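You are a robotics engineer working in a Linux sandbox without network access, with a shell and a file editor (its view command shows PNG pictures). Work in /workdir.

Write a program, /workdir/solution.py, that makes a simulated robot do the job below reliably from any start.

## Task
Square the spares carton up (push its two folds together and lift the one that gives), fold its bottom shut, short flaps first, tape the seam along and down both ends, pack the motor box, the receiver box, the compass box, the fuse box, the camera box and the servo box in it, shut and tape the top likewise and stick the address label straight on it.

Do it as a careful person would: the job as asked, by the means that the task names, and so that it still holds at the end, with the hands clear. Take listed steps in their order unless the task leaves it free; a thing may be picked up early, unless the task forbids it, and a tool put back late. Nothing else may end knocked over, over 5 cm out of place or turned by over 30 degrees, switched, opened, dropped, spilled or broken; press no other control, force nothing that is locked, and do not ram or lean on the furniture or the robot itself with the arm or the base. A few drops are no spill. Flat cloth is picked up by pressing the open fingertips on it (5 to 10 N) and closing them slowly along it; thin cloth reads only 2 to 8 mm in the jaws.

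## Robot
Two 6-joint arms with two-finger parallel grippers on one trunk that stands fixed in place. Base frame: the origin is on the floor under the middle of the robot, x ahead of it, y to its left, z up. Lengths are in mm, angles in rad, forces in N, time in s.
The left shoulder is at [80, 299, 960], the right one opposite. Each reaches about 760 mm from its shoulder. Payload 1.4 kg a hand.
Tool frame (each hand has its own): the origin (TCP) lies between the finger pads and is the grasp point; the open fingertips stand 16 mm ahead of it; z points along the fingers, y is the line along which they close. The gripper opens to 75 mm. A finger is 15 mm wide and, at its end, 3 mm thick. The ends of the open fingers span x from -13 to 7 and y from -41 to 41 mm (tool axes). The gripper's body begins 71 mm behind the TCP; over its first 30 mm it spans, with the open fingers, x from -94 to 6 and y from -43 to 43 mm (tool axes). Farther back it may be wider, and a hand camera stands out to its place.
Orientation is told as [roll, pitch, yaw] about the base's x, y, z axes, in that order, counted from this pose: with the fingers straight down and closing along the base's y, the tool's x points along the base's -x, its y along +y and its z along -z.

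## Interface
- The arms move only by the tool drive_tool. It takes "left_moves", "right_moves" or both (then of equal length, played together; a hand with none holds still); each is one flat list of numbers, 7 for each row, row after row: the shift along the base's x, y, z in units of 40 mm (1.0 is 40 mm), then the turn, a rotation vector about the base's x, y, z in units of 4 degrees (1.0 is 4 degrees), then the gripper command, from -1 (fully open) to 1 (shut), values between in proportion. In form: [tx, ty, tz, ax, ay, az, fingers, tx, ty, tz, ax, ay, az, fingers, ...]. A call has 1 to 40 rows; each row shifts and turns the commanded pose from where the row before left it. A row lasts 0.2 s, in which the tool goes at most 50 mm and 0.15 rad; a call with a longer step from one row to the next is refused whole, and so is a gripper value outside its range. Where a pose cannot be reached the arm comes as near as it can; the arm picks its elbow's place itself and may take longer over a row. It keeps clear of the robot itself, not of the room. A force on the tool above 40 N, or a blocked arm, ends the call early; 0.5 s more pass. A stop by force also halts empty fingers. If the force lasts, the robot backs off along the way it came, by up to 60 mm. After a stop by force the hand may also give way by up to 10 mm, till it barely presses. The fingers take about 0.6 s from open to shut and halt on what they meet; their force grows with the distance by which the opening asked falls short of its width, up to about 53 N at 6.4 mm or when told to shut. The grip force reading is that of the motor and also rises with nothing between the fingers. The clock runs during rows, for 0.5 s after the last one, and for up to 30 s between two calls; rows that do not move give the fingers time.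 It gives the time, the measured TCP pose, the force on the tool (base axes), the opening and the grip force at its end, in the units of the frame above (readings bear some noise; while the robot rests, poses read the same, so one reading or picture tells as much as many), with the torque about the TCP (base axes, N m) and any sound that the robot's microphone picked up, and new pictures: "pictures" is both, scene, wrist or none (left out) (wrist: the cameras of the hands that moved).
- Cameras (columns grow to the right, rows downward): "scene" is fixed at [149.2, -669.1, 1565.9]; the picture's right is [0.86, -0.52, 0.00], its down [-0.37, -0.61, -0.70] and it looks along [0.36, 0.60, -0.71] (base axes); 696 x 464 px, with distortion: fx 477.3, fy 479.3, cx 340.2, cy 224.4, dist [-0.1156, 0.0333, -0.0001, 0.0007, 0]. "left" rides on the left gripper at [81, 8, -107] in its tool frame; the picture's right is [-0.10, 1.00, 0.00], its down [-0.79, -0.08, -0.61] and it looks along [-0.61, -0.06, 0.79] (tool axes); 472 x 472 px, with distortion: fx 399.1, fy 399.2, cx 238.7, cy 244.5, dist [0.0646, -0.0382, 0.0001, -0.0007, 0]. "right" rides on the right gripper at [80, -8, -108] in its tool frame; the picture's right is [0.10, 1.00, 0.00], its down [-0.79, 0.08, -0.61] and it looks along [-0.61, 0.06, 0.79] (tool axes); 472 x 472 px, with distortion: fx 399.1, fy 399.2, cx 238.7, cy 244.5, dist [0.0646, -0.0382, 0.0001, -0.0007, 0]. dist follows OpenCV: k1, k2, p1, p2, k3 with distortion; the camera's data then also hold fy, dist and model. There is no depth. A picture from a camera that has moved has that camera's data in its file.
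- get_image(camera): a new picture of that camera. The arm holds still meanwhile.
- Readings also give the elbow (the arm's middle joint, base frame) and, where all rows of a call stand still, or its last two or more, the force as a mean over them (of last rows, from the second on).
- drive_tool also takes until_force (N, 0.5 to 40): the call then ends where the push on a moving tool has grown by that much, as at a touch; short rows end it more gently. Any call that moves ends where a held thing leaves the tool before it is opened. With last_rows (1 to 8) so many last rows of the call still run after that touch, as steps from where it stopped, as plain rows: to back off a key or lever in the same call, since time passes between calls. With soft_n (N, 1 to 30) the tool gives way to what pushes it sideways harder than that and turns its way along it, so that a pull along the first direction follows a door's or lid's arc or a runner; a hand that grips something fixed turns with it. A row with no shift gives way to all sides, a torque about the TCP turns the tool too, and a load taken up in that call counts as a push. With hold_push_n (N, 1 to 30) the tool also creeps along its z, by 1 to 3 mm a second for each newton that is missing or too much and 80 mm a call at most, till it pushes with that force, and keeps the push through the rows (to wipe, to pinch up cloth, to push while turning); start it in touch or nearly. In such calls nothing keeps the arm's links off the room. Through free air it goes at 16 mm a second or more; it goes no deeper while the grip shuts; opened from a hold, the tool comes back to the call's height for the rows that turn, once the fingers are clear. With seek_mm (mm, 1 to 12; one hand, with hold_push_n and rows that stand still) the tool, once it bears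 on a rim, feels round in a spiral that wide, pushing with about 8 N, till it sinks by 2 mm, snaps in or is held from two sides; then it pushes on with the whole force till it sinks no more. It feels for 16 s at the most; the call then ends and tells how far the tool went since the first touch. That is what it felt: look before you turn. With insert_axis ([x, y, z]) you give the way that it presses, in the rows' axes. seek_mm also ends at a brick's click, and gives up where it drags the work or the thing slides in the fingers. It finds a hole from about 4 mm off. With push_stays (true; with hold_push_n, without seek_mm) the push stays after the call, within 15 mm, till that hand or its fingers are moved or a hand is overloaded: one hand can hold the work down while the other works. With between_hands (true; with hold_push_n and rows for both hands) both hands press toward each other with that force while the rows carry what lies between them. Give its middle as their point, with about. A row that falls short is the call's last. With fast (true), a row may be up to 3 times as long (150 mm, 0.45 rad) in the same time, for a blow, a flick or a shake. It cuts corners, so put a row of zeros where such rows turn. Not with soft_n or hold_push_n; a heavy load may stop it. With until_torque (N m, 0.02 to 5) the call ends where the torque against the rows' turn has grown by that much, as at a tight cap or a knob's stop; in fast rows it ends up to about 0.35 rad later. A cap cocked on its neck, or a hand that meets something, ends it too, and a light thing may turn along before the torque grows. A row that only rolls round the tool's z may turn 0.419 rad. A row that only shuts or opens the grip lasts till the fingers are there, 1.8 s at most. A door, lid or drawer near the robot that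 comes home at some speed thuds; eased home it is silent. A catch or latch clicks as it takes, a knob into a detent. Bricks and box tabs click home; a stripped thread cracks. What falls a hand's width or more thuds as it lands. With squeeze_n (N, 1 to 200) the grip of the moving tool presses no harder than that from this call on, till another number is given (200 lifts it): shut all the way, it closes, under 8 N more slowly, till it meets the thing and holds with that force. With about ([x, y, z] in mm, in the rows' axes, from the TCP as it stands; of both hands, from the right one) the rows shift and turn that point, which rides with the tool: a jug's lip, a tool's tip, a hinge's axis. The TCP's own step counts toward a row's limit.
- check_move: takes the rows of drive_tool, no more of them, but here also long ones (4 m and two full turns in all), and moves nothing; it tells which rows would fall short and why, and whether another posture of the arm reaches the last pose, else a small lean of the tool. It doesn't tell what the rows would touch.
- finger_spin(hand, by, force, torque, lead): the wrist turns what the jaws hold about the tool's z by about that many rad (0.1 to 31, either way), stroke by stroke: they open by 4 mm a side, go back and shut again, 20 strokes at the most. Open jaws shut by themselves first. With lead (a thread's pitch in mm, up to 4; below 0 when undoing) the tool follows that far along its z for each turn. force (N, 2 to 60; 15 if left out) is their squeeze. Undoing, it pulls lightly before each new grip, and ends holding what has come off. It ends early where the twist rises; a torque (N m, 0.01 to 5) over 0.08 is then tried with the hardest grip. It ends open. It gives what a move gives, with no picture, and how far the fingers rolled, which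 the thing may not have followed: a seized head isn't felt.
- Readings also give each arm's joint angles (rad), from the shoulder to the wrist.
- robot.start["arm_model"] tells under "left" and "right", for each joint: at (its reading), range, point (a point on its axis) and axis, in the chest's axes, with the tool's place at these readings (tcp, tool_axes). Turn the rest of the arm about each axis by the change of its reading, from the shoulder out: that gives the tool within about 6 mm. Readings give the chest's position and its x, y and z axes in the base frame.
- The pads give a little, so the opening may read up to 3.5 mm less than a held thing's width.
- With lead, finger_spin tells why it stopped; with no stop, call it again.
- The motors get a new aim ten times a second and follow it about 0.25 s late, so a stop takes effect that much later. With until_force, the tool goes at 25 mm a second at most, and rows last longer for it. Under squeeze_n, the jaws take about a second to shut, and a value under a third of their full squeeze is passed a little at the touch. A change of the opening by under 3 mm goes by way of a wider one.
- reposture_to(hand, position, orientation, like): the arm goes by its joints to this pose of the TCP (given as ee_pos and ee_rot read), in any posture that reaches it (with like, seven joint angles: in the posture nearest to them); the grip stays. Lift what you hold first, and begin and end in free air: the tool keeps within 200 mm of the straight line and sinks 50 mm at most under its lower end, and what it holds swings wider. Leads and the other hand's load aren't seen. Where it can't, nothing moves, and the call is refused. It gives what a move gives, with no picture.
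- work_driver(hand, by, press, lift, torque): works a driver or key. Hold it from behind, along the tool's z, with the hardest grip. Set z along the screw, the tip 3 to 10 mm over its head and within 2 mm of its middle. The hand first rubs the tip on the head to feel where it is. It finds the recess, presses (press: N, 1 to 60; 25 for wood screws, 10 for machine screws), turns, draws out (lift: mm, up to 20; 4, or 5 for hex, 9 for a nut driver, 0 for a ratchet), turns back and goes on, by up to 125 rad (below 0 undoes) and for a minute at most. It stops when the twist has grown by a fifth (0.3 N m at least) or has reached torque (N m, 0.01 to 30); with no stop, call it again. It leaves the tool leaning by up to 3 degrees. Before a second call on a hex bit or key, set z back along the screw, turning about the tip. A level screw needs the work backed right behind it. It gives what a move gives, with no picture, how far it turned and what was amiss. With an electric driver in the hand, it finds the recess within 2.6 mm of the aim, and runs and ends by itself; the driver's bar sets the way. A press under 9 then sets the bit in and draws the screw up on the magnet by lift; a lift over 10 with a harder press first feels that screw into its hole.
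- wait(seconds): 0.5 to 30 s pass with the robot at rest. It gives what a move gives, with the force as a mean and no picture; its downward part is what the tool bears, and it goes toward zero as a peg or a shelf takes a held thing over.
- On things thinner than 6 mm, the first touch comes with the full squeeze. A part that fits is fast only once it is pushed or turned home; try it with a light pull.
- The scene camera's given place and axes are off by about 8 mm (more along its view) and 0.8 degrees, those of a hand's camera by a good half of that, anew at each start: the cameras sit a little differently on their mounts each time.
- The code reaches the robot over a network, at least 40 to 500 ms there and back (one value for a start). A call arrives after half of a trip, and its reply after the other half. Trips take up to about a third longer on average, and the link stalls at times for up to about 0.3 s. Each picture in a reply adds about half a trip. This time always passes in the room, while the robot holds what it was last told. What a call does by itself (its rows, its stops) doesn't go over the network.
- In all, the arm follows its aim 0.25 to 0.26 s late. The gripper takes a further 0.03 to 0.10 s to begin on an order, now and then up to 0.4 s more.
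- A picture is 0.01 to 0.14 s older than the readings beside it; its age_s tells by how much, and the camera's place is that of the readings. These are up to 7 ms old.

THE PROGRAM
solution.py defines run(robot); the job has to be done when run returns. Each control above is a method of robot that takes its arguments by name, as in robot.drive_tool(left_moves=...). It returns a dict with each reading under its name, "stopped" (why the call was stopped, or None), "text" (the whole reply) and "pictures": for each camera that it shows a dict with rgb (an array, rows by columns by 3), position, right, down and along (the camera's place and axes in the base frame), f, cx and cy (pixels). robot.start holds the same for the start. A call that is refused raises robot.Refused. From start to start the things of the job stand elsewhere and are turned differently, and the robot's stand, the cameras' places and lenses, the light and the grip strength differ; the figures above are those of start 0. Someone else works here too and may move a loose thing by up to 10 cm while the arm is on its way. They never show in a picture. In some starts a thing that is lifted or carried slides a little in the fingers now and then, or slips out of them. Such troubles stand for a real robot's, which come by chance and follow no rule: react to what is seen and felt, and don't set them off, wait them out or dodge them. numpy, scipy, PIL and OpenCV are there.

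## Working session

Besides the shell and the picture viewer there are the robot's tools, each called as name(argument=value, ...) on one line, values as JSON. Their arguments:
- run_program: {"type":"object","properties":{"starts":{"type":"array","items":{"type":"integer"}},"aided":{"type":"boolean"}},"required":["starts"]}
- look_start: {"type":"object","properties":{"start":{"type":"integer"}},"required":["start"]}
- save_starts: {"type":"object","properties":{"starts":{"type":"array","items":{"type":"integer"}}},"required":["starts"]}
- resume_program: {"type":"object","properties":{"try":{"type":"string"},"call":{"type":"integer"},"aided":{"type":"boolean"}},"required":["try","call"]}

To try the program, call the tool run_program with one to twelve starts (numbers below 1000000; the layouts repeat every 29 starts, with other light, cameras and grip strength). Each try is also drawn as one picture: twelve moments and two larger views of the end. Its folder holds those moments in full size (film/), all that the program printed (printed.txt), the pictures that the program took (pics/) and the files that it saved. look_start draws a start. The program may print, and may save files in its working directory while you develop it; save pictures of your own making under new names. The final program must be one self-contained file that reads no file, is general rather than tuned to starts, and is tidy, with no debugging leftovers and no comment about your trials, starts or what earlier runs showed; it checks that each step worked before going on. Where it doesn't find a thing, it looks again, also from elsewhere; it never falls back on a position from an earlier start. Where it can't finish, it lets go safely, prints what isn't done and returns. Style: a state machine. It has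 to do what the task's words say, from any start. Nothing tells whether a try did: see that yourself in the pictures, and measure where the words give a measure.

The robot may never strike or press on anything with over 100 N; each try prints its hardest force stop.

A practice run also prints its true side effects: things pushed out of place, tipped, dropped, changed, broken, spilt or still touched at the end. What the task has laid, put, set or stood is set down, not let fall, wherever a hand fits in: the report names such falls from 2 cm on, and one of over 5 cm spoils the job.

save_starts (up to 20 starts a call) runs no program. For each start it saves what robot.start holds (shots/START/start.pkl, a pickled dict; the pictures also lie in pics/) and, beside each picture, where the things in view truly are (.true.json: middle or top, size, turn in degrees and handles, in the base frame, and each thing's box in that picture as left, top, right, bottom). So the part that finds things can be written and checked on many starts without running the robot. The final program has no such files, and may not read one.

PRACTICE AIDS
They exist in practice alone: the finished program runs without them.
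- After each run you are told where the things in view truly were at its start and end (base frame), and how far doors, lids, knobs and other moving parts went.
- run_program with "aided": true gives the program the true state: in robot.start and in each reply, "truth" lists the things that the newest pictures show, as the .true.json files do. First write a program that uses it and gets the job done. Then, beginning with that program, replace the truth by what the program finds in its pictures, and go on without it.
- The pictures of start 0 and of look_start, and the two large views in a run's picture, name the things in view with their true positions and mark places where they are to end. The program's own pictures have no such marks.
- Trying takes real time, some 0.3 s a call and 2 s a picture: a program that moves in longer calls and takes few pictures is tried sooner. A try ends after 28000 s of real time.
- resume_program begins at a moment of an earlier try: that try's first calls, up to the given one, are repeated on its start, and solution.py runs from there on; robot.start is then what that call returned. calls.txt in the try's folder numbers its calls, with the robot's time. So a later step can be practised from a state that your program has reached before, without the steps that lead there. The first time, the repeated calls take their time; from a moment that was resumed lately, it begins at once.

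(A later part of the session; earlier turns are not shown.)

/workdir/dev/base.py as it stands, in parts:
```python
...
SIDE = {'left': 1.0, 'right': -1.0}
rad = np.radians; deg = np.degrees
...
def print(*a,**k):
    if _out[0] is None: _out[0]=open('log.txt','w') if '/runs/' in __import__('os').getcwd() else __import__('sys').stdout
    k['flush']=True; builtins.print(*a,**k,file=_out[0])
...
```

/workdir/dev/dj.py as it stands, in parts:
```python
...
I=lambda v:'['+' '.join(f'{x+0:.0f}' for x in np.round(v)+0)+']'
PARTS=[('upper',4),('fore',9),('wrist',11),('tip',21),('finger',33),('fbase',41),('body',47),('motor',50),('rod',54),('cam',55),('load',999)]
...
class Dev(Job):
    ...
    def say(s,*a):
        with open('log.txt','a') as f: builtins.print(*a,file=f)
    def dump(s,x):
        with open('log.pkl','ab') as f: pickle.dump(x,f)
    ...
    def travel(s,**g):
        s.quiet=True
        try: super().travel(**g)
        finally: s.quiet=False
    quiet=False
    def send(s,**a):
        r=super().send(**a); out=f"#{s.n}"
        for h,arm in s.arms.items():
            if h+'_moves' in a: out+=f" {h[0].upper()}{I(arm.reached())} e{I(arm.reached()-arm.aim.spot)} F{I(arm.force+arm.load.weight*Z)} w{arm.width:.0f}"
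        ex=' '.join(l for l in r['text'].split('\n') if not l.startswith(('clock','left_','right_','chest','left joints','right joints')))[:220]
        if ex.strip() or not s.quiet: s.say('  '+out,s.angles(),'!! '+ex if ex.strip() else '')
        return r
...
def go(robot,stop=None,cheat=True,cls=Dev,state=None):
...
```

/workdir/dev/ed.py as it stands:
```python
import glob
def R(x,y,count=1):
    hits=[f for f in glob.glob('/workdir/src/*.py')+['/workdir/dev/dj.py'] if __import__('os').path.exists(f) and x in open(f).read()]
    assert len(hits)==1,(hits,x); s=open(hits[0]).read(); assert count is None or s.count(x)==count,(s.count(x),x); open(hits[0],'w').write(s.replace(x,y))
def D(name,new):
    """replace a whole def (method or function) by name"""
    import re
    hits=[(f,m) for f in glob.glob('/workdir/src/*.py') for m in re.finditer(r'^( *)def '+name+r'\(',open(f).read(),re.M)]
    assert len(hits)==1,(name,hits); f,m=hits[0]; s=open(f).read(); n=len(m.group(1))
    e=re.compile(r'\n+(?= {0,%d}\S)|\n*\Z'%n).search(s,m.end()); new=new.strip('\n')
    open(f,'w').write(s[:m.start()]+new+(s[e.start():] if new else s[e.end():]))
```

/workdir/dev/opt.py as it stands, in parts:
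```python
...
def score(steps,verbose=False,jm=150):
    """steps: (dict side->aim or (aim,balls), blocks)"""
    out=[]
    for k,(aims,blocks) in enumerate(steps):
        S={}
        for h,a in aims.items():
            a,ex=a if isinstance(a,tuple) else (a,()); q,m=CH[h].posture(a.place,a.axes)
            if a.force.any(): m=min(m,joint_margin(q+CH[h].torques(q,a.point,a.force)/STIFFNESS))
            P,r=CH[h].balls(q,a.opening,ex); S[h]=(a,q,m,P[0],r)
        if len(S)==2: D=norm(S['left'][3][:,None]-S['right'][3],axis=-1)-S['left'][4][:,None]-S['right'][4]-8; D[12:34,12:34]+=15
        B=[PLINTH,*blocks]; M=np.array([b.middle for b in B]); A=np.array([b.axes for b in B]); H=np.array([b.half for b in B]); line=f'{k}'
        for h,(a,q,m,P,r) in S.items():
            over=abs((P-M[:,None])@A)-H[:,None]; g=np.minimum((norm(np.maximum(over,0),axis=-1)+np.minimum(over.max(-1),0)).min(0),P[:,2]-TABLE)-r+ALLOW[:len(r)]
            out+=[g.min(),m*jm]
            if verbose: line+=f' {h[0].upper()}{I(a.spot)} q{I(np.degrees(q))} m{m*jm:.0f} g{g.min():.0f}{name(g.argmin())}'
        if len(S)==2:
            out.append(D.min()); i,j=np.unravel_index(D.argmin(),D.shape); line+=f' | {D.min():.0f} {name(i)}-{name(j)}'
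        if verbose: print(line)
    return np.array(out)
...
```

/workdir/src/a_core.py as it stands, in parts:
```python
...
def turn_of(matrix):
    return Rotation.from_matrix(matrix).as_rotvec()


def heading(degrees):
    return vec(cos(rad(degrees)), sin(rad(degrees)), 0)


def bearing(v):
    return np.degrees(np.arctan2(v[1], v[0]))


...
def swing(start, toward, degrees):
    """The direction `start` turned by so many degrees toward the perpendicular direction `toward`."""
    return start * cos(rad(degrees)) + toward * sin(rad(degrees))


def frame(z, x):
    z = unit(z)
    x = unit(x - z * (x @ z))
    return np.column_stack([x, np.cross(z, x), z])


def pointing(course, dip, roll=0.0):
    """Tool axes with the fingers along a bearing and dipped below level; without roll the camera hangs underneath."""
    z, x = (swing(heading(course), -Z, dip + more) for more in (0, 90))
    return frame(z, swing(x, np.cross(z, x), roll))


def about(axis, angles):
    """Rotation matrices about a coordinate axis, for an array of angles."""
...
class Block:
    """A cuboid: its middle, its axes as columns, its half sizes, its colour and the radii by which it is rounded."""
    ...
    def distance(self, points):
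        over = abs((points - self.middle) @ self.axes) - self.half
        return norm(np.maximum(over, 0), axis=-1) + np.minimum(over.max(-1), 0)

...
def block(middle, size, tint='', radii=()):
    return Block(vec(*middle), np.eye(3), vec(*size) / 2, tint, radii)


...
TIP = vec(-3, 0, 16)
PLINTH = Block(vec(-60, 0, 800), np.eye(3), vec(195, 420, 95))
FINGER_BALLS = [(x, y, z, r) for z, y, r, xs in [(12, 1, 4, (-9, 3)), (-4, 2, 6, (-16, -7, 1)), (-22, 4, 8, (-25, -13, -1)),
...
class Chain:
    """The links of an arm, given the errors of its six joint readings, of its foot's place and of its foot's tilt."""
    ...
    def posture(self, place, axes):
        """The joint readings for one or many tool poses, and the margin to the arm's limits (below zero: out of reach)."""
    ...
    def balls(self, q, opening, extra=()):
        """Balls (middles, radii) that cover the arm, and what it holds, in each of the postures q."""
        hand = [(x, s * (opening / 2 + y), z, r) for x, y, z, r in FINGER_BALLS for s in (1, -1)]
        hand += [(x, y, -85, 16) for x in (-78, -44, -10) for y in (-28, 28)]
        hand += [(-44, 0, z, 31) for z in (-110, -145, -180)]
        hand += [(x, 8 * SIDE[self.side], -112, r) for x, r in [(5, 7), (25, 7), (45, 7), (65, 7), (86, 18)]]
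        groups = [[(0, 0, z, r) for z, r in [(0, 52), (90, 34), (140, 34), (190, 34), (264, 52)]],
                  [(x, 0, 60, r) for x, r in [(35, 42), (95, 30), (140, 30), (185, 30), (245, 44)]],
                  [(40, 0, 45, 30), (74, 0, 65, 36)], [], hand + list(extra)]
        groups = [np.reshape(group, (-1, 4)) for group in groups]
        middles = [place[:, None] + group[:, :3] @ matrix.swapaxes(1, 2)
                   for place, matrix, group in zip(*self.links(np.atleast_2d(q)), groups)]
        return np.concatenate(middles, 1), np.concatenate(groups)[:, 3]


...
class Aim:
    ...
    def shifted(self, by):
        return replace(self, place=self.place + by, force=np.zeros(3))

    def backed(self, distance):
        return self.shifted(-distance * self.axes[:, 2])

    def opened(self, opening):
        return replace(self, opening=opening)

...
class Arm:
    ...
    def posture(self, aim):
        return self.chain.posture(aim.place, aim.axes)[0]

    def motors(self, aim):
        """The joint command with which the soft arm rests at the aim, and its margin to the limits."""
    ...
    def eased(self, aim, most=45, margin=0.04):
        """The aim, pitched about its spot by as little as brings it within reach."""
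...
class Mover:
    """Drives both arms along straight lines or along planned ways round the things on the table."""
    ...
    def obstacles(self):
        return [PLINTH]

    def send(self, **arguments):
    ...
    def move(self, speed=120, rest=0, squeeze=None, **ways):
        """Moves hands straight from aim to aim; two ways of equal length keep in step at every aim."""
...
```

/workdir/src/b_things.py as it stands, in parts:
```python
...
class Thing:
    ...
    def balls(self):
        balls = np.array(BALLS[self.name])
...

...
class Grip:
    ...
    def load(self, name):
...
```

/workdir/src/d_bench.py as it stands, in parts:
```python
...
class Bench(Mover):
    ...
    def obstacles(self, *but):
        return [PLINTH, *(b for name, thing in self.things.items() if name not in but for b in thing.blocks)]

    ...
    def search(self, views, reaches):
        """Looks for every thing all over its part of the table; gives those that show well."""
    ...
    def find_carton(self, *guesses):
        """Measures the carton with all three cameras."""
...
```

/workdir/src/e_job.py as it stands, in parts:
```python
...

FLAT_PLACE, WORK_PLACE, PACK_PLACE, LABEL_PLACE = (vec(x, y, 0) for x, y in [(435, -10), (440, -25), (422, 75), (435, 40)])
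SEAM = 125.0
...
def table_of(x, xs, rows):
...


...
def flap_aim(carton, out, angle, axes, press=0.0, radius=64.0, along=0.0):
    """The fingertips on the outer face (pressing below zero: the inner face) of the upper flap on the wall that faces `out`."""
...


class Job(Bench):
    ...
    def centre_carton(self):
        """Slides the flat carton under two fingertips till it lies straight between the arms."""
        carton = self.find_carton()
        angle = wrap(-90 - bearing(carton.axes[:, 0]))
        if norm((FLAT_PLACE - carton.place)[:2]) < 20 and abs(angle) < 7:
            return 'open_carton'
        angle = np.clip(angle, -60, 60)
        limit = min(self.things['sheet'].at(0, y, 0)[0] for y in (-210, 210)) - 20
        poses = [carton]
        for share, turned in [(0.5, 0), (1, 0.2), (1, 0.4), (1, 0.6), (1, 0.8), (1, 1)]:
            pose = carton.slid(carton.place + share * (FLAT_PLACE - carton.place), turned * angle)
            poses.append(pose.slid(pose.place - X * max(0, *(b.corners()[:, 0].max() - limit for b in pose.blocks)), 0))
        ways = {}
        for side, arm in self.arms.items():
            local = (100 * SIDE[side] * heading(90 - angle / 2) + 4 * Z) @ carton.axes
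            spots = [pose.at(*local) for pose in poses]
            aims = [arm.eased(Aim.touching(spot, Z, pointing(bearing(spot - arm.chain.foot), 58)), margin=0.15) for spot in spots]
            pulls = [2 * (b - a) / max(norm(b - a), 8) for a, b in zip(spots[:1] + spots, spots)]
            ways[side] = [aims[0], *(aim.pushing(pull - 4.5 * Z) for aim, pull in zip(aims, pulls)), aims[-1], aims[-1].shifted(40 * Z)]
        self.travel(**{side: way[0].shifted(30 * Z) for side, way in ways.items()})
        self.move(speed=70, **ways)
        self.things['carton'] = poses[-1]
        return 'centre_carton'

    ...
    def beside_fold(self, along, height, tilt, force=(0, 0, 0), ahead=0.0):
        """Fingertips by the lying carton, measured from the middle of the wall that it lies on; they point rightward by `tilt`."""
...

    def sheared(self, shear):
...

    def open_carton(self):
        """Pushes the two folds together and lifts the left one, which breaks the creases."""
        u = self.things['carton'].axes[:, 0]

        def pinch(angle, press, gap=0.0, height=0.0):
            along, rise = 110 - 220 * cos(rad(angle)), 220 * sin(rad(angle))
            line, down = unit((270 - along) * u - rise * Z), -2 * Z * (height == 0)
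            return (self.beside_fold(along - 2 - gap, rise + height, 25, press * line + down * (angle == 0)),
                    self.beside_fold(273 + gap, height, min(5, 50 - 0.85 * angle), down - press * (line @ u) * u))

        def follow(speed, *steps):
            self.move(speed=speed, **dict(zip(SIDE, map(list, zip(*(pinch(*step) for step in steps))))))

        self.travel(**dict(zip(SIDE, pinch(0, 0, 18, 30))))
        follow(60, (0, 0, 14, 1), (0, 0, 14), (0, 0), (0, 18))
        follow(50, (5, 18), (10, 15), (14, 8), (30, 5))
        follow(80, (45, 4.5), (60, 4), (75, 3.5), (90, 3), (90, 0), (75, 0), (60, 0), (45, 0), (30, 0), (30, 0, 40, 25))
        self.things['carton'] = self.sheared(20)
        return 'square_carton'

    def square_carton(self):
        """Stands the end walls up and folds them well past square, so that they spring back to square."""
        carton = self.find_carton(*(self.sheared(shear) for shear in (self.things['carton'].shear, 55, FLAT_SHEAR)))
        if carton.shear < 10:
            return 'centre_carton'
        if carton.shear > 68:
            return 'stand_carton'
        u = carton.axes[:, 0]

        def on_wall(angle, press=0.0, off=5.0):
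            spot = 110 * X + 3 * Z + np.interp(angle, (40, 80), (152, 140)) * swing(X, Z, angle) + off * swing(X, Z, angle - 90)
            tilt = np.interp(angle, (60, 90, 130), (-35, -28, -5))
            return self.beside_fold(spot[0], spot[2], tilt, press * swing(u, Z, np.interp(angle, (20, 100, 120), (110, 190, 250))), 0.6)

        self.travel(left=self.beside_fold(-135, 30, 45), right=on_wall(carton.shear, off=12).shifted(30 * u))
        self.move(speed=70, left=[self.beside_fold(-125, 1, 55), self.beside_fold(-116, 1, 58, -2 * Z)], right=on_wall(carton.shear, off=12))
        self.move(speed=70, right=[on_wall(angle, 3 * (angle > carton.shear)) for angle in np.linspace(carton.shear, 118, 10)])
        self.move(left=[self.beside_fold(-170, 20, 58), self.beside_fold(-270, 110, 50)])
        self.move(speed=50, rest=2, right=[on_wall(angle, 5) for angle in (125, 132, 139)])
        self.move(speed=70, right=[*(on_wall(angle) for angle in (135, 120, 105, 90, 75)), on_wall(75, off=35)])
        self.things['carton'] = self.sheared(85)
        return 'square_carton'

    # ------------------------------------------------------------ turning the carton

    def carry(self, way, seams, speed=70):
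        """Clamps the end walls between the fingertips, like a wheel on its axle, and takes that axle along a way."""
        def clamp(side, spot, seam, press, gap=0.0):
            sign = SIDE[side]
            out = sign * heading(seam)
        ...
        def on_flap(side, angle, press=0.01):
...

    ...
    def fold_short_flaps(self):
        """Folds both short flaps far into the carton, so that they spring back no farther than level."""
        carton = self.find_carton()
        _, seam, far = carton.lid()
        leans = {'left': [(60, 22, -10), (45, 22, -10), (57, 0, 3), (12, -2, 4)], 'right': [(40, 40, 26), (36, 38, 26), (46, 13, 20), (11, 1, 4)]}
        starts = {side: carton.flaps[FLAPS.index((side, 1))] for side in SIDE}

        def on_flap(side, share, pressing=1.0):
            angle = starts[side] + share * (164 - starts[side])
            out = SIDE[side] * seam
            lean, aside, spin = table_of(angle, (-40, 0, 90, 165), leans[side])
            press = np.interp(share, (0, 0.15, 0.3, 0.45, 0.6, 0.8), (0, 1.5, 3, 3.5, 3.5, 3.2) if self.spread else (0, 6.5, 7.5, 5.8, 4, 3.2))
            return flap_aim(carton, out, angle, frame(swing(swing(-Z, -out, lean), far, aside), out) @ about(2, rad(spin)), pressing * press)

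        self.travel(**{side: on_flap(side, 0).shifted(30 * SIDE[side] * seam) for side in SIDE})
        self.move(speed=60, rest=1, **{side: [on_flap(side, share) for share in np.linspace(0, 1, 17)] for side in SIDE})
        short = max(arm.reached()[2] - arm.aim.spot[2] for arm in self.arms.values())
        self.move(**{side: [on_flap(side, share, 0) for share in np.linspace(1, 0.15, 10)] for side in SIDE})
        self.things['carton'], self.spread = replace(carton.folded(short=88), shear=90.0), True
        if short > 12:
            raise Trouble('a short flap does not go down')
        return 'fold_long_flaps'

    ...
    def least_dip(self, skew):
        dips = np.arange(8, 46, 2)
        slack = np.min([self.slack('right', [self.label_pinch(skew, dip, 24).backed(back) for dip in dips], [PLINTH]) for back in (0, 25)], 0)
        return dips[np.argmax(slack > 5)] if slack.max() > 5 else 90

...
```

View /workdir/runs/032_start1/film.png

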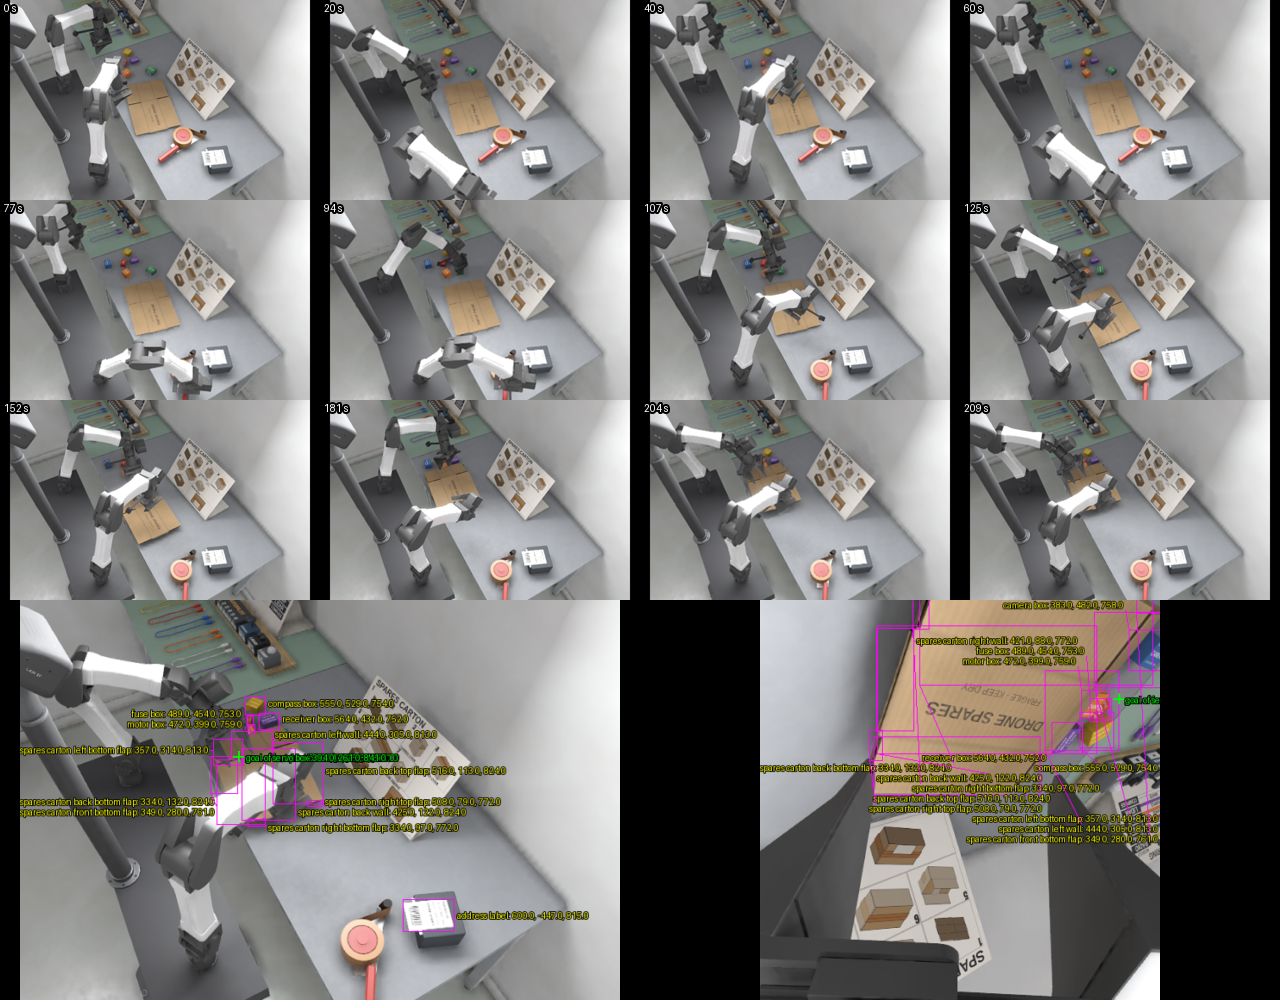

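```bash
cd /workdir && grep -h '!! ' runs/032_start*/log.txt | cut -c1-600; python3 - <<'E'
import pickle
f=open('runs/032_start7/log.pkl','rb')
while True:
    try: r=pickle.load(f)
    except EOFError: break
    except Exception as e: import sys; sys.path[:0]=['src','dev']; continue
    if r.get('n') in(72,73): print(r['text'][:1500])
E
dev/lg 032_start3 150 | grep -v '^ #' ; dev/lg 032_start9 150 | grep -v '^ #'; cat /tmp/sim.txt | grep -v 'square_carton:229' | cut -c1-200 | tail -n +22
```

```text
!! TROUBLE the carton does not look as it should
 !! CHEAT
!! TROUBLE a place is out of reach of the left arm
  #73 L[299 159 750] e[-151 70 -41] F[-3 2 6] w0 R[327 -46 751] e[-94 63 -40] F[-2 -2 12] w0 th=2 !! left hand out of reach, approached as far as the arm can: row 4 (row 4: the arm would meet the robot's body; short by 9.0 mm and 0.035 rad)
!! TROUBLE a move ended early: out of reach
 !! CHEAT
!! TROUBLE a place is out of reach of the left arm
clock: 124.3
left_ee_pos: [302.5, 158.5, 795.7]
left_ee_rot: [-0.011, -0.543, -0.52]
left_ft_force: [0.5, -1.0, 0.3]
left_torque: [0.01, 0.03, -0.01]
left_width: 0.0
left_grip_force: 40.1
left_joint angles: [0.522, 0.075, 0.0, 2.646, -0.12, 1.562, 0.002]
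left_elbow: [94.0, 280.0, 1222.8]
right_ee_pos: [330.7, -35.6, 804.8]
right_ee_rot: [0.016, -0.604, 0.752]
right_ft_force: [0.4, -0.6, -0.1]
right_torque: [0.01, 0.01, 0.03]
right_width: 0.0
right_grip_force: 37.7
right_joint angles: [0.77, 0.325, 0.0, 2.297, -0.084, 1.566, 0.014]
right_elbow: [134.8, -227.9, 1210.0]
right joints allow a turn about the tool's z of: [2.094, -2.094]
chest position: [0.0, -0.1, 960.0]
chest axes: [[1.0, 0.0, 0.0], [0.0, 1.0, 0.0], [0.0, 0.0, 1.0]]
clock: 125.9
left_ee_pos: [299.6, 159.4, 766.9]
left_ee_rot: [-0.005, -0.536, -0.525]
left_ft_force: [-2.6, 2.1, 6.2]
left_torque: [-0.03, -0.01, 0.02]
left_width: 0.0
left_grip_force: 40.4
left_joint angles: [0.527, 0.208, 0.0, 2.684, -0.286, 1.567, 0.002]
left_elbow: [124.0, 263.0, 1218.0]
left hand out of reach, approached as far as the arm can: row 4 (row 4: the arm would meet the robot's body; short by 9.0 mm and 0.035 rad)
right_ee_pos: [326.8, -36.5, 776.2]
right_ee_rot: [0.017, -0.592, 0.736]
right_ft_force: [-2.2, -1.7, 12.3]
right_torque: [-0.07, 0.04, 0.02]
right_width: 0.0
right_grip_force: 37.8
right_joint angles: [0.777, 0.412, 0.0, 2.327, -0.187, 1.574, 0.033]
right_elbow: [149.9, -211.9, 1202.0]
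left joints allow a turn about the tool's z of: [2.094, 0.0]
right joints allow a turn about the tool's z of: [2.094, -2.094]
chest position: [-0.3, -0.1, 960.0]
chest axes: [[1.0, 0.0, 0.0003], [0.0, 1.0, 0.0], [-0.0003, 0.0, 1.0]]
== survey #0 t=0
 stock [1 0 0] sheet[659 -12 740] y-2 card[0 0 0]+0 true gund[-1 1 0]+0 feed[1 0 0]-1 motd[0 -1 0]-0 recd[1 0 0]+1 comd[0 -1 0]+0 fusd[0 0 0]-0 camd[
== park_gun #31 t=55
 see[33] gun[404 -270 769] y11 d[1 0 0]+0 sup0.85/168
== clear_boxes #42 t=73
 see[44] motor[318 296 759] y159 d[-1 1 0]+0 sup0.85/54
== clear_boxes #53 t=92
 see[55] servo[565 215 754] y-85 d[0 0 0]+1 sup1.00/70
== clear_boxes #64 t=109
== centre_carton #65 t=110
 see[67, 69, 70] carton[362 19 746] D62 sh2 fl[0 0 0 -1 0 0 0 0] d[-1 1 0]+0 true sh2 fl[0 . 0 0 0 0 0 0] sup0.99/158
== centre_carton #74 t=129
 see[76, 78, 79] carton[437 -3 746] D90 sh2 fl[0 0 0 -1 0 0 0 0] d[-1 0 0]+0 true sh2 fl[0 0 0 0 . 0 0 0] sup1.00/209
== open_carton #80 t=134
== square_carton #86 t=154
 see[88, 90, 91] carton[437 -2 761] D90 sh13 fl[0 0 0 -1 0 0 0 0] d[-1 1 1]+0 true sh12 fl[0 0 0 0 . . 0 0] sup1.00/163
== square_carton #99 t=180
 see[101, 103, 104] NONE carton[455 235 796] D79 sh40 fl[0 0 0 0 nan nan 0 nan] sup0.17/163
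 !! CHEAT
!! TROUBLE a place is out of reach of the left arm
== end #107 t=184
== survey #0 t=0
 stock [1 1 0] sheet[769 104 740] y3 card[0 0 0]-0 true gund[-1 1 0]+0 feed[0 1 0]-0 motd[0 -1 0]-0 recd[0 -1 0]+0 comd[0 -1 0]-0 fusd[0 0 0]-1 camd[
== park_gun #31 t=51
 see[33] gun[505 -219 769] y10 d[2 0 0]+0 sup0.84/159
== clear_boxes #42 t=69
 see[44] compass[707 273 754] y27 d[5 3 0]-0 sup0.91/70
== clear_boxes #53 t=87
== centre_carton #54 t=88
 see[56, 58, 59] carton[497 52 747] D120 sh3 fl[0 0 0 0 0 0 0 0] d[0 0 0]+0 true sh2 fl[0 0 0 0 . . 0 .] sup1.00/208
== centre_carton #63 t=107
 see[65, 67, 68] carton[445 -13 747] D90 sh3 fl[0 0 0 0 0 0 0 0] d[0 1 0]-0 true sh2 fl[0 0 0 0 0 . 0 0] sup1.00/246
== open_carton #69 t=112
== square_carton #75 t=131
 see[77, 79, 80] carton[446 -13 760] D90 sh12 fl[-1 1 0 -1 0 0 -1 -1] d[-1 0 0]+0 true sh12 fl[0 0 0 0 . 1 0 0] sup1.00/190
== square_carton #88 t=156
 see[90, 92, 93] NONE carton[447 231 796] D79 sh41 fl[0 0 0 0 nan 1 0 0] sup0.12/251
 !! CHEAT
!! TROUBLE a place is out of reach of the left arm
== end #96 t=160
  !! fold_short_flaps: a place is out of reach of the left arm
7: t=716 cpu=16 pics=91 clear=2 pack=6 drag=0 park=gun[296 -455 769] y67 skew=0
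8: t=782 cpu=16 pics=96 clear=3 pack=7 drag=0 park=gun[383 -454 769] y54 skew=0
  open_carton:203 left limit -0.20 row 12/33 [435 -21 958] q[-29 64 14 84 -24 -33]
9: t=768 cpu=18 pics=96 clear=1 pack=9 drag=0 park=gun[379 -435 769] y48 skew=10
  open_carton:203 left limit -0.00 row 13/33 [435 -37 960] q[-32 57 28 77 -26 -32]
10: t=718 cpu=14 pics=91 clear=1 pack=7 drag=0 park=gun[331 -473 769] y53 skew=10
  open_carton:203 left limit -0.20 row 13/33 [435 -37 960] q[-33 64 14 85 -18 -30]
  peel_label:452 right gap (-6, 'fore', 15)/22
11: t=517 cpu=10 pics=68 clear=1 pack=8 drag=0 park=gun[369 -448 769] y53 skew=None
    goal [('left', '[317 224 890]', '[-6 -56 175 4 -19 47]', (36, 'tip', 0), (56, 'tip', 0)), ('right', '[527 -74 890]', '[15 29 102 16 43 -82]', (29, 'finger', 0), (21, 'tip', 0))]
  !! fold_short_flaps: a place is out of reach of the left arm
12: t=540 cpu=11 pics=75 clear=2 pack=8 drag=1 park=gun[418 -445 769] y46 skew=None
    goal [('left', '[317 224 890]', '[-7 -53 176 3 -20 43]', (36, 'tip', 0), (62, 'tip', 0)), ('right', '[527 -74 890]', '[15 29 103 14 44 -78]', (29, 'finger', 0), (34, 'tip', 0))]
  !! fold_short_flaps: a place is out of reach of the left arm
13: t=737 cpu=17 pics=92 clear=3 pack=6 drag=0 park=gun[334 -443 769] y58 skew=5
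  open_carton:203 left limit -0.00 row 13/32 [435 -38 960] q[-32 56 28 81 -22 -37]
14: t=504 cpu=11 pics=68 clear=3 pack=6 drag=0 park=gun[298 -411 769] y51 skew=None
    goal [('left', '[317 224 890]', '[-10 -51 175 0 -17 42]', (36, 'tip', 0), (26, 'fbase', 0)), ('right', '[527 -74 890]', '[14 31 100 12 42 -85]', (29, 'finger', 0), (26, 'body', 0))]
  !! fold_short_flaps: a place is out of reach of the left arm
15: t=762 cpu=16 pics=96 clear=3 pack=7 drag=0 park=gun[351 -458 769] y54 skew=0
  open_carton:203 left limit -0.21 row 11/31 [435 -18 957] q[-30 64 14 92 -20 -27]
  square_carton:214 left limit -0.02 row 0/5 [437 311 875] q[18 55 58 89 -42 35]
  pack:402 left gap (-6, 'fbase', 0)/5
16: t=754 cpu=16 pics=93 clear=3 pack=7 drag=0 park=gun[391 -445 769] y49 skew=0
17: t=118 cpu=12 pics=24 clear=1 pack=0 drag=0 park=gun[564 -461 769] y46 skew=None
    goal [('right', '[435 -5 770]', '[29 18 91 56 12 20]', (106, 'fbase', 0), (37, 'tip', 0))]
  !! square_carton: no free way for the right arm
18: t=186 cpu=13 pics=28 clear=5 pack=0 drag=0 park=gun[358 -424 769] y53 skew=None
  open_carton:203 left limit -0.22 row 13/32 [435 -38 960] q[-32 64 13 87 -25 -36]
    goal [('right', '[435 -5 770]', '[30 21 85 60 16 8]', (41, 'fbase', 0), (37, 'tip', 0))]
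  !! square_carton: no free way for the right arm
19: t=752 cpu=16 pics=93 clear=4 pack=6 drag=0 park=gun[381 -444 769] y42 skew=0
  open_carton:203 left limit -0.20 row 12/32 [435 -29 959] q[-30 64 14 91 -22 -35]
20: t=510 cpu=11 pics=70 clear=0 pack=8 drag=0 park=gun[561 -501 769] y34 skew=None
  open_carton:203 left limit -0.10 row 13/32 [435 -38 960] q[-32 61 20 86 -23 -29]
    goal [('left', '[317 224 890]', '[-10 -47 175 -8 -18 49]', (36, 'tip', 0), (62, 'tip', 0)), ('right', '[527 -74 890]', '[15 29 103 18 45 -82]', (29, 'finger', 0), (27, 'tip', 0))]
  !! fold_short_flaps: a place is out of reach of the left arm
21: t=717 cpu=33 pics=91 clear=1 pack=7 drag=0 park=gun[310 -462 769] y72 skew=0
  pack:402 left gap (-4, 'cam', 0)/5
  pack:402 left gap (-4, 'cam', 2)/4
22: t=722 cpu=31 pics=91 clear=1 pack=7 drag=0 park=gun[562 -461 769] y52 skew=30
  stick_label:474 right gap (-6, 'body', 8)/9
  stick_label:482 right gap (-9, 'fbase', 0)/3
  stick_label:483 right gap (-7, 'fbase', 0)/8
23: t=728 cpu=16 pics=94 clear=0 pack=8 drag=0 park=gun[406 -492 769] y27 skew=0
  open_carton:203 left limit -0.19 row 12/32 [435 -28 959] q[-31 65 14 89 -23 -34]
  fold_short_flaps:314 right limit -0.02 row 27/29 [475 0 780] q[35 76 24 81 11 -85]
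  fold_short_flaps:316 right limit -0.02 row 0/14 [475 0 780] q[36 76 24 81 14 -85]
24: t=42 cpu=1 pics=15 clear=-1 pack=0 drag=0 park=gun[570 -435 769] y47 skew=None
  !! park_gun: no room to grip the gun
25: t=710 cpu=15 pics=91 clear=2 pack=6 drag=0 park=gun[388 -431 769] y40 skew=0
26: t=786 cpu=16 pics=100 clear=2 pack=9 drag=1 park=gun[415 -460 769] y35 skew=0
  open_carton:203 left limit -0.20 row 12/32 [435 -28 959] q[-30 65 14 88 -26 -30]
27: t=123 cpu=11 pics=24 clear=1 pack=0 drag=0 park=gun[347 -452 769] y70 skew=None
    goal [('right', '[435 -5 770]', '[25 19 89 55 18 8]', (82, 'fbase', 0), (37, 'tip', 0))]
  !! square_carton: no free way for the right arm
28: t=697 cpu=15 pics=90 clear=1 pack=6 drag=0 park=gun[355 -475 769] y63 skew=0
  open_carton:203 left limit -0.05 row 12/31 [435 -35 960] q[-32 60 23 87 -28 -33]
```

```bash
cd /workdir && cat > solution.py <<'E'
import sys; sys.path.insert(0,'/workdir/dev')
from dj import *
import re
def run(robot):
    m=Mover(robot); rng=np.random.default_rng(1); out=[]
    while len(out)<150:
        side='right' if len(out)%3==0 else 'left'; arm=m.arms[side]; s=SIDE[side]
        y=rng.uniform(60 if side=='left' else -50,560)*s; z=rng.choice([745,760,800,850,900,950]); R=pointing(rng.uniform(-70,50)*s,rng.uniform(10,95),rng.uniform(-100,100))
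        xs=np.arange(520,100,-5.); P=np.array([Aim.at(vec(x,y,z),R).place for x in xs]); q,mg=arm.chain.posture(P,np.array([R]*len(xs)))
        B,r=arm.chain.balls(q,0); d=(PLINTH.distance(B)-r)[:,1:].min(1); k=np.argmax(d<80)
        if d.min()>0 or mg[k:k+18].min()<0.02 or k==0: continue
        rows=[*(P[k]-arm.told[0])/40,*turn_of(R@arm.told[1].T)/rad(4),1]+[-5/40,0,0,0,0,0,1]*26
        t=robot.check_move(**{side+'_moves':[float(v) for v in rows]})['text']
        out.append((side,q[k:k+27],mg[k:k+27],t))
    pickle.dump(out,open('body.pkl','wb'))
E
```

```text
(no output)
```

run_program(starts=[7], aided=true)

```text
start 7: the program ran to its end; ended at 29 s after 150 calls; force stops 0; side effects: none; picture: runs/033_start7/film.png
truly, at the start (base frame, mm): spares carton middle [299.0, 133.0, 742.0], turned -73.0 degrees; motor box middle [476.0, 552.0, 759.0], turned -139.0 degrees; spares carton inside top [257.0, 121.0, 823.0], turned -73.0 degrees; receiver box middle [349.0, 452.0, 752.0], turned 129.0 degrees; compass box middle [554.0, 183.0, 754.0], turned 64.0 degrees; fuse box middle [513.0, 315.0, 753.0], turned -93.0 degrees; camera box middle [559.0, -8.0, 758.0], turned -17.0 degrees; servo box middle [374.0, 373.0, 754.0], turned -8.0 degrees; address label middle [477.0, -415.0, 815.0], turned -61.0 degrees; spares carton back bottom flap middle [258.0, -46.0, 751.0], turned to 0.0 degrees (shut 90.0, open 0.0); spares carton back wall middle [345.0, -20.0, 751.0], turned to 178.0 degrees (shut 90.0, open 0.0); spares carton front bottom flap middle [212.0, 107.0, 742.0], turned to 0.0 degrees (shut 90.0, open 0.0); spares carton back top flap middle [433.0, 6.0, 751.0], turned to 0.0 degrees (shut 90.0, open 0.0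); spares carton left top flap middle [375.0, 187.0, 748.0], turned to 0.0 degrees (shut 90.0, open 0.0); spares carton left bottom flap middle [207.0, 137.0, 748.0], turned to 0.0 degrees (shut 90.0, open 0.0); spares carton left wall middle [291.0, 162.0, 748.0], turned to 2.0 degrees (shut 90.0, open 0.0)
truly, at the end (base frame, mm): spares carton middle [299.0, 133.0, 742.0], turned -73.0 degrees; motor box middle [476.0, 552.0, 759.0], turned -139.0 degrees; spares carton inside top [257.0, 121.0, 823.0], turned -73.0 degrees; receiver box middle [349.0, 452.0, 752.0], turned 129.0 degrees; compass box middle [554.0, 183.0, 754.0], turned 64.0 degrees; fuse box middle [513.0, 315.0, 753.0], turned -93.0 degrees; camera box middle [559.0, -8.0, 758.0], turned -17.0 degrees; servo box middle [374.0, 373.0, 754.0], turned -8.0 degrees; address label middle [477.0, -415.0, 815.0], turned -61.0 degrees; spares carton back bottom flap middle [258.0, -46.0, 751.0], turned to 0.0 degrees (shut 90.0, open 0.0); spares carton back wall middle [345.0, -20.0, 751.0], turned to 178.0 degrees (shut 90.0, open 0.0); spares carton front bottom flap middle [212.0, 107.0, 742.0], turned to 0.0 degrees (shut 90.0, open 0.0); spares carton back top flap middle [433.0, 6.0, 751.0], turned to 0.0 degrees (shut 90.0, open 0.0); spares carton left top flap middle [375.0, 187.0, 748.0], turned to 0.0 degrees (shut 90.0, open 0.0); spares carton left bottom flap middle [207.0, 137.0, 748.0], turned to 0.0 degrees (shut 90.0, open 0.0); spares carton left wall middle [291.0, 162.0, 748.0], turned to 2.0 degrees (shut 90.0, open 0.0)
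truly, parts that move: spares carton back bottom flap turns from 90 (shut) to 0 (open) degrees: 0 at the start, 0 to 0 on the way, 0 at the end; spares carton back wall turns from 90 (shut) to 0 (open) degrees: 178 at the start, 178 to 178 on the way, 178 at the end; spares carton front bottom flap turns from 90 (shut) to 0 (open) degrees: 0 at the start, 0 to 0 on the way, 0 at the end; spares carton back top flap turns from 90 (shut) to 0 (open) degrees: 0 at the start, 0 to 0 on the way, 0 at the end; spares carton left top flap turns from 90 (shut) to 0 (open) degrees: 0 at the start, 0 to 0 on the way, 0 at the end; spares carton left bottom flap turns from 90 (shut) to 0 (open) degrees: 0 at the start, 0 to 0 on the way, 0 at the end; spares carton left wall turns from 90 (shut) to 0 (open) degrees: 2 at the start, 2 to 2 on the way, 2 at the end
```

```bash
cd /workdir && cat > dev/g2.py <<'E'
import sys; sys.path.insert(0,'/workdir/dev')
from dj import *
import re
out=pickle.load(open('runs/033_start7/body.pkl','rb'))
for o in out[:3]: print(o[3][:700])
E
python3 dev/g2.py
```

```text
right hand would fall short: row 13, 14, 15, 16, 17, 18, 19, 20, 21, 22, 23, 24, 25, 26, 27 (row 13: the arm would meet the robot's body; short by 7.0 mm and 0.0 rad; no clear posture reaches the last pose from here; it does with the tool turned by [-0.105, 0.087, -0.227] rad about the base axes)
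left hand would fall short: row 1, 2, 3, 4, 5, 6, 7, 8, 9, 10, 11, 12, 13, 14, 15, 16, 17, 18, 19, 20, 21, 22, 23, 24, 25, 26, 27 (row 1: the arm would meet the other arm; short by 9.0 mm and 0.035 rad; no clear posture reaches the last pose from here; it does with the tool turned by [-0.157, 0.122, -0.157] rad about the base axes)
left hand would fall short: row 20, 21, 22, 23, 24, 25, 26, 27 (row 20: the arm would meet the robot's body; short by 6.0 mm and 0.0 rad; no clear posture reaches the last pose from here; it does with the tool turned by [-0.035, 0.14, -0.227] rad about the base axes)
```

```bash
cd /workdir && cat > dev/g2.py <<'E'
import sys; sys.path.insert(0,'/workdir/dev')
from dj import *
import re
out=pickle.load(open('runs/033_start7/body.pkl','rb')); L=[]
st=pickle.load(open('shots/7/start.pkl','rb')); A={h:Arm(h,st) for h in SIDE}; O=[]
for side,q,mg,t in out:
    m=re.search(r'\(row (\d+): ([^;]*);',t)
    if not m: L.append((9999,'none')); continue
    k=int(m[1])-1; B,r=Chain(side).balls(q[k],0); B=B[0][1:]; r=r[1:]
    if 'other' in m[2]:
        o=A[OTHER[side]]; B2,r2=o.chain.balls(o.joints,75); D=norm(B[:,None]-B2[0],axis=-1)-r[:,None]-r2
        if k: O.append(round(D.min()))
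        continue
    d=PLINTH.distance(B)-r; j=d.argmin()
    if 'body' in m[2]: L.append((abs(B[j,1]),f"{'*' if k==0 else ''}{d.min():.0f}{[n for n,kk in PARTS if j<kk][0]}{I(B[j])}"))
print(' '.join(s for _,s in sorted(L))); print(O)
E
python3 dev/g2.py
```

```text
6cam[126 -8 919] 3motor[159 21 920] 2cam[155 26 767] 25cam[178 -27 835] 29cam[182 38 848] 28cam[181 -98 801] 21cam[160 -99 925] 39cam[192 100 885] 26cam[179 -106 836] 13cam[166 111 900] 25cam[178 -113 818] -5fore[173 -113 905] 3motor[169 115 885] 16cam[93 123 929] -8motor[156 128 906] 35cam[177 -133 928] 41body[192 135 848] -4cam[111 -146 909] -11cam[142 163 761] 26cam[179 164 862] 25cam[162 167 929] 8body[152 -167 913] 40body[191 -175 843] 24cam[177 175 805] 27motor[184 175 925] 31cam[184 181 888] 14cam[132 -184 927] 1cam[112 196 914] 14cam[133 196 927] -5cam[148 -197 748] 46body[197 -201 859] -41cam[111 205 872] 27cam[180 205 854] 21fore[159 205 955] 19body[154 -206 925] 39body[190 209 855] 19cam[172 -211 871] 26cam[179 214 843] 30cam[87 218 943] 24cam[177 219 795] 29cam[182 222 829] 38body[189 223 837] 29body[151 -224 937] 21fore[177 226 944] 24cam[177 232 804] 0cam[118 236 913] 27cam[180 -241 818] 25cam[178 -241 860] -17cam[113 245 896] 42body[193 -246 846] 21cam[124 248 934] 43body[194 268 846] -35cam[118 269 876] 23cam[176 271 837] -1cam[140 274 911] 21cam[133 -274 934] -25cam[120 276 888] -27cam[115 -281 886] 12cam[165 -285 863] 18cam[161 287 919] 48finger[193 289 908] 26cam[179 -297 809] 9cam[128 -301 922] -23cam[113 310 890] 41body[192 311 900] -22cam[114 316 891] -32cam[121 325 878] 22cam[175 325 854] 34cam[187 -329 864] 14cam[167 331 857] -21fore[142 335 916] 38fbase[171 340 932] 33fbase[172 342 923] -16cam[105 -344 897] -19cam[134 353 878] -17cam[136 -361 877] 26cam[179 366 838] 29cam[182 368 847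] -2cam[151 378 762] 42body[193 378 860] 38fbase[175 379 929] 37body[188 384 895] -30cam[107 -388 883] -3motor[163 389 893] 14cam[167 393 862] 19fore[151 397 955] 14cam[116 398 927] 25finger[169 -401 907] 27cam[180 403 812] 27cam[180 403 858] 33cam[186 -403 843] 0motor[166 412 894] 24body[175 -417 851] 32body[183 421 828] 26cam[178 424 822] 27body[178 425 842] 29cam[181 428 861] 18fore[155 -437 951] 4cam[149 437 757] -0cam[140 437 864] 15rod[146 -439 865] 25rod[155 -441 907] 36cam[185 441 874] 42body[187 444 861] 36body[179 447 851] 11fore[182 449 892] 37body[176 -453 838] 38body[167 463 838] none none none none none none none none none none none none none none none none none none none none none none none none none none
[4]
```

```bash
cd /workdir && cat > dev/g2.py <<'E'
import sys; sys.path.insert(0,'/workdir/dev')
from dj import *
import re
out=pickle.load(open('runs/033_start7/body.pkl','rb')); D=[]
for side,q,mg,t in out:
    m=re.search(r'\(row (\d+): ([^;]*);',t)
    if m and 'body' in m[2] and int(m[1])>1:
        B,r=Chain(side).balls(q[int(m[1])-1],0); D.append((B[0][1:],q[int(m[1])-1],side)); r=r[1:]
def f(p):
    S=Block(vec(0,0,(p[1]+p[2])/2),np.eye(3),vec(p[0],p[3],(p[2]-p[1])/2)); return np.array([S.distance(B)-r for B,*_ in D])
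p=least_squares(lambda p:f(p).min(1),[160,790,850,440],loss='cauchy',f_scale=4).x; print(p); G=f(p); by={}
for g,(B,q,side) in zip(G,D):
    by.setdefault([n for n,kk in PARTS if g.argmin()<kk][0],[]).append(round(g.min()))
    if g.min()>22: print(round(g.min()),side,I(np.degrees(q)),'cam',I(B[54]),'motor',I(B[49]),'wr',I(B[8]))
for k,v in by.items(): print(k,sorted(v))
E
python3 dev/g2.py
```

```text
[162.38 782.9  870.15 447.61]
23 right [69 -12 153 27 -36 -23] cam [159 -262 959] motor [118 -129 1004] wr [120 -144 1066]
25 left [-1 -35 155 55 5 -97] cam [189 172 970] motor [177 296 1047] wr [171 298 1107]
34 right [-31 -13 154 26 42 2] cam [128 -301 922] motor [204 -398 1001] wr [197 -383 1063]
22 left [-6 -9 153 35 0 -50] cam [133 196 927] motor [231 281 996] wr [230 281 1057]
26 right [29 -4 149 34 -2 89] cam [160 -99 925] motor [229 -206 997] wr [228 -207 1058]
27 right [16 -7 152 35 0 85] cam [177 -133 928] motor [231 -251 996] wr [231 -251 1056]
22 right [11 -8 153 34 0 53] cam [132 -184 927] motor [232 -267 996] wr [230 -267 1057]
25 right [42 -36 157 39 -10 -27] cam [140 -329 951] motor [153 -213 1041] wr [139 -229 1098]
39 right [49 -16 152 28 -33 -1] cam [133 -274 934] motor [171 -160 1020] wr [165 -178 1080]
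26 left [19 -33 154 52 -1 -74] cam [183 212 974] motor [177 341 1046] wr [171 338 1106]
23 left [27 -39 157 43 -1 -36] cam [124 252 948] motor [164 354 1046] wr [147 345 1103]
27 left [-8 -6 151 37 0 -68] cam [162 167 929] motor [236 274 996] wr [238 274 1056]
23 left [4 -17 146 53 1 -45] cam [136 220 979] motor [229 312 1045] wr [231 313 1106]
26 right [34 -45 165 32 -8 97] cam [117 -115 951] motor [145 -239 1024] wr [123 -257 1077]
26 left [-5 -14 156 33 -3 77] cam [212 413 922] motor [218 287 998] wr [214 287 1058]
46 left [-64 -43 157 24 17 5] cam [124 248 934] motor [114 182 1065] wr [99 221 1110]
54 left [-7 -48 164 24 -35 -29] cam [87 218 943] motor [171 294 1037] wr [129 291 1085]
cam [-24, -16, -15, -13, -13, -12, -12, -10, -10, -9, -5, -5, -5, -5, -4, -3, -3, -3, -2, -2, -2, -2, -2, -2, -2, -1, -1, -1, -1, -1, -1, 0, 0, 0, 0, 1, 1, 1, 2, 2, 3, 4, 5, 6, 7, 8, 9, 10, 12, 34, 46, 54]
tip [0, 23]
rod [-12, -2, 2, 2]
body [-8, -3, -1, 0, 0, 0, 0, 1, 1, 4, 8, 9, 10, 11, 12, 13, 13, 13, 14, 15, 15, 15, 17, 19, 20, 22, 26, 26, 27, 27, 39]
motor [-15, -12, -12, -8, -8, -7, -7]
fbase [15, 15, 22, 22, 23]
finger [21, 23, 25, 25, 26, 26]
fore [-14]
```

```bash
cd /workdir && python3 - <<'E'
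import sys; sys.path.insert(0,'dev')
from ed import *
R("PLINTH = Block(vec(-60, 0, 800), np.eye(3), vec(195, 420, 95))","TRUNK = [block((0, 0, 832), (344, 910, 104)), *(block((60, 300 * sign, 920), (140, 130, 70)) for sign in (1, -1))]")
R("""        return [PLINTH]
""","""        return TRUNK
""")
R("return [PLINTH, *(b for name","return [*TRUNK, *(b for name")
R("[PLINTH]) for back","TRUNK) for back")
R("[(0, 52), (90, 34), (140, 34), (190, 34), (264, 52)]","[(60, 50), (120, 34), (160, 34), (200, 34), (264, 52)]")
D('margin','''
    def margin(self, aim):
        """How far the command for an aim stays from the joints' limits and from the trunk; below zero it cannot be given."""
        q, margin = self.motors(aim)
        (middles,), radii = self.nominal.balls(q, aim.opening)
        return min(margin, *((b.distance(middles) - radii)[5:].min() / 100 for b in TRUNK))
''')
R("""            local = (100 * SIDE[side] * heading(90 - angle / 2) + 4 * Z) @ carton.axes
""","""            local = (100 * SIDE[side] * heading(90 - angle / 2) + np.clip(390 - carton.place[0], 0, 60) * heading(-angle / 2) + 4 * Z) @ carton.axes
""")
R("pointing(bearing(spot - arm.chain.foot), 58)), margin=0.15)","pointing(bearing(spot - arm.chain.foot), 62)), margin=0.25)")
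R("rise + height, 25, press * line","rise + height, max(25, 5 + 0.45 * angle), press * line")
R("(435, -10), (440","(435, -15), (440")
D('square_carton','''
    def square_carton(self):
        """Stands the end walls up and folds them well past square, so that they spring back to square."""
        carton = self.find_carton(*(self.sheared(shear) for shear in (self.things['carton'].shear, 55, FLAT_SHEAR)))
        if carton.shear < 7:
            return 'centre_carton'
        if carton.shear > 70:
            return 'stand_carton'
        u = carton.axes[:, 0]

        def astride(angle, push=0.0, press=0.0, off=0.0):
            """One fingertip on the right wall and one on or over the top, with the fold between them."""
            fold = 110 * X + 3 * Z + 160 * swing(X, Z, angle) + (4 + off) * swing(X, Z, angle / 2)
            tilt = np.interp(angle, (75, 100, 125, 160), (35, 27, 22, 9))
            tip = fold - 23 * swing(X, Z, max(angle, 55)) + 25 * swing(-X, Z, tilt)
            return self.beside_fold(tip[0], tip[2], -tilt, push * swing(u, Z, angle + 90) - press * Z, 0.6).opened(50)

        deepest = min(150 + 4 * self.visits['square_carton', self.end], 160)
        stop = self.beside_fold(-116, 1, 42, -2 * Z)
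        self.travel(left=stop.backed(35).shifted(-8 * u), right=astride(carton.shear, off=55))
        self.move(speed=70, left=[stop.shifted(-8 * u), stop], right=[astride(carton.shear, off=20), astride(carton.shear)])
        self.move(speed=70, right=[astride(angle, *table_of(angle, (75, 104), [(3, 0), (1.5, 9)])) for angle in np.linspace(carton.shear + 5, 104, 9)])
        self.move(left=[stop.shifted(-5 * u), stop.backed(90), self.left.eased(stop.backed(200))])
        self.move(speed=50, rest=2, right=[astride(angle, *table_of(angle, (104, 120, 150), [(1.5, 9), (0, 7), (0, 4.5)]))
                                           for angle in np.linspace(112, deepest, 6)])
        self.move(speed=70, right=[*(astride(angle) for angle in np.linspace(deepest, 110, 5)), astride(90, off=10), astride(85, off=60)])
        self.things['carton'] = self.sheared(85)
        return 'square_carton'
''')
R("self.things['carton'] = self.sheared(20)","self.things['carton'] = self.sheared(13)")
R("""            return flap_aim(carton, out, angle, frame(swing(swing(-Z, -out, lean), far, aside), out) @ about(2, rad(spin)), pressing * press)
""","""            axes = frame(swing(swing(-Z, -out, lean), far, aside), out) @ about(2, rad(spin))
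            return self.arms[side].eased(flap_aim(carton, out, angle, axes, pressing * press), 20, 0.02)
""")
R("self.travel(**{side: on_flap(side, 0).shifted(30 * SIDE[side] * seam) for side in SIDE})","self.travel(**{side: arm.eased(on_flap(side, 0).shifted(30 * SIDE[side] * seam)) for side, arm in self.arms.items()})")
R("'left': [(60, 22, -10), (45, 22, -10)","'left': [(42, 22, -10), (45, 22, -10)")
R("ex=' '.join(l for l in r['text'].split('\\n') if not l.startswith(('clock','left_','right_','chest','left joints','right joints')))[:220]","ex=' '.join(l for l in r['text'].split('\\n') if not l.startswith(('clock','left_','right_','chest','left joints','right joints'))).replace('out of reach, approached as far as the arm can','')[:220]")
R("        if ex.strip() or not s.quiet: s.say(","        if ex.strip() or not (s.quiet or s.state in s.mute): s.say(")
R("    quiet=False\n","    quiet=False; mute=('park_gun','clear_boxes','centre_carton','stow_gun','return_gun')\n")
E
sed -i 's/B=\[PLINTH,\*blocks\]/B=[*TRUNK,*blocks]/' dev/opt.py
sed -i 's/^for s_,p in {6:(402,-271),16:(452,-371)}.*$/&\nLAY[24]["feeder"]=LAY[24]["feeder"].slid((590,-420),0)/' dev/sim.py
cat > solution.py <<'E'
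import sys; sys.path.insert(0,'/workdir/dev')
from dj import *
def run(robot): go(robot)
E
python3 dev/sim.py 7 5 4 17 | cut -c1-200
```

```text
7: t=518 cpu=14 pics=70 clear=2 pack=6 drag=0 park=gun[296 -455 769] y67 skew=None
  turn_over:257 left limit -0.29 row 6/7 [324 187 824] q[4 5 172 -44 -37 -39]
  spread_flaps:278 left limit -0.09 row 0/9 [344 214 834] q[8 3 170 -41 -36 -41]
    goal [('left', '[337 196 802]', '[6 18 169 -53 -39 -37]', (-5, 'cam', 0), (51, 'finger', 0)), ('right', '[507 -46 802]', '[11 59 79 10 64 9]', (42, 'upper', 0), (41, 'tip', 0))]
  !! fold_long_flaps: a place is out of reach of the left arm
5: t=527 cpu=13 pics=73 clear=1 pack=7 drag=0 park=gun[411 -472 769] y33 skew=None
  turn_over:257 left limit -0.23 row 6/7 [324 187 824] q[3 2 174 -49 -34 -34]
  spread_flaps:278 left limit -0.07 row 0/10 [342 210 834] q[6 -3 173 -45 -30 -37]
    goal [('left', '[337 196 802]', '[6 17 171 -59 -36 -32]', (-5, 'cam', 0), (44, 'tip', 0)), ('right', '[507 -46 802]', '[11 55 87 5 62 5]', (47, 'tip', 0), (46, 'tip', 0))]
  !! fold_long_flaps: a place is out of reach of the left arm
4: t=555 cpu=13 pics=75 clear=3 pack=7 drag=0 park=gun[418 -451 769] y33 skew=None
  turn_over:256 left limit -0.11 row 4/8 [344 158 863] q[-7 -11 168 -32 -29 -39]
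  turn_over:256 left limit -0.10 row 0/5 [344 158 844] q[-7 -3 170 -43 -29 -39]
  turn_over:257 left limit -0.44 row 6/7 [324 187 824] q[3 3 176 -46 -35 -31]
  spread_flaps:278 left limit -0.23 row 0/14 [348 216 823] q[7 2 174 -44 -30 -27]
    goal [('left', '[337 196 802]', '[6 18 173 -57 -37 -28]', (-5, 'cam', 0), (46, 'tip', 0)), ('right', '[507 -46 802]', '[10 58 85 6 64 9]', (47, 'tip', 0), (41, 'tip', 0))]
  !! fold_long_flaps: a place is out of reach of the left arm
17: t=118 cpu=14 pics=24 clear=1 pack=0 drag=0 park=gun[564 -461 769] y46 skew=None
    goal [('right', '[435 -13 761]', '[29 26 80 65 11 19]', (78, 'upper', 0), (37, 'tip', 0))]
  !! square_carton: no free way for the right arm
```

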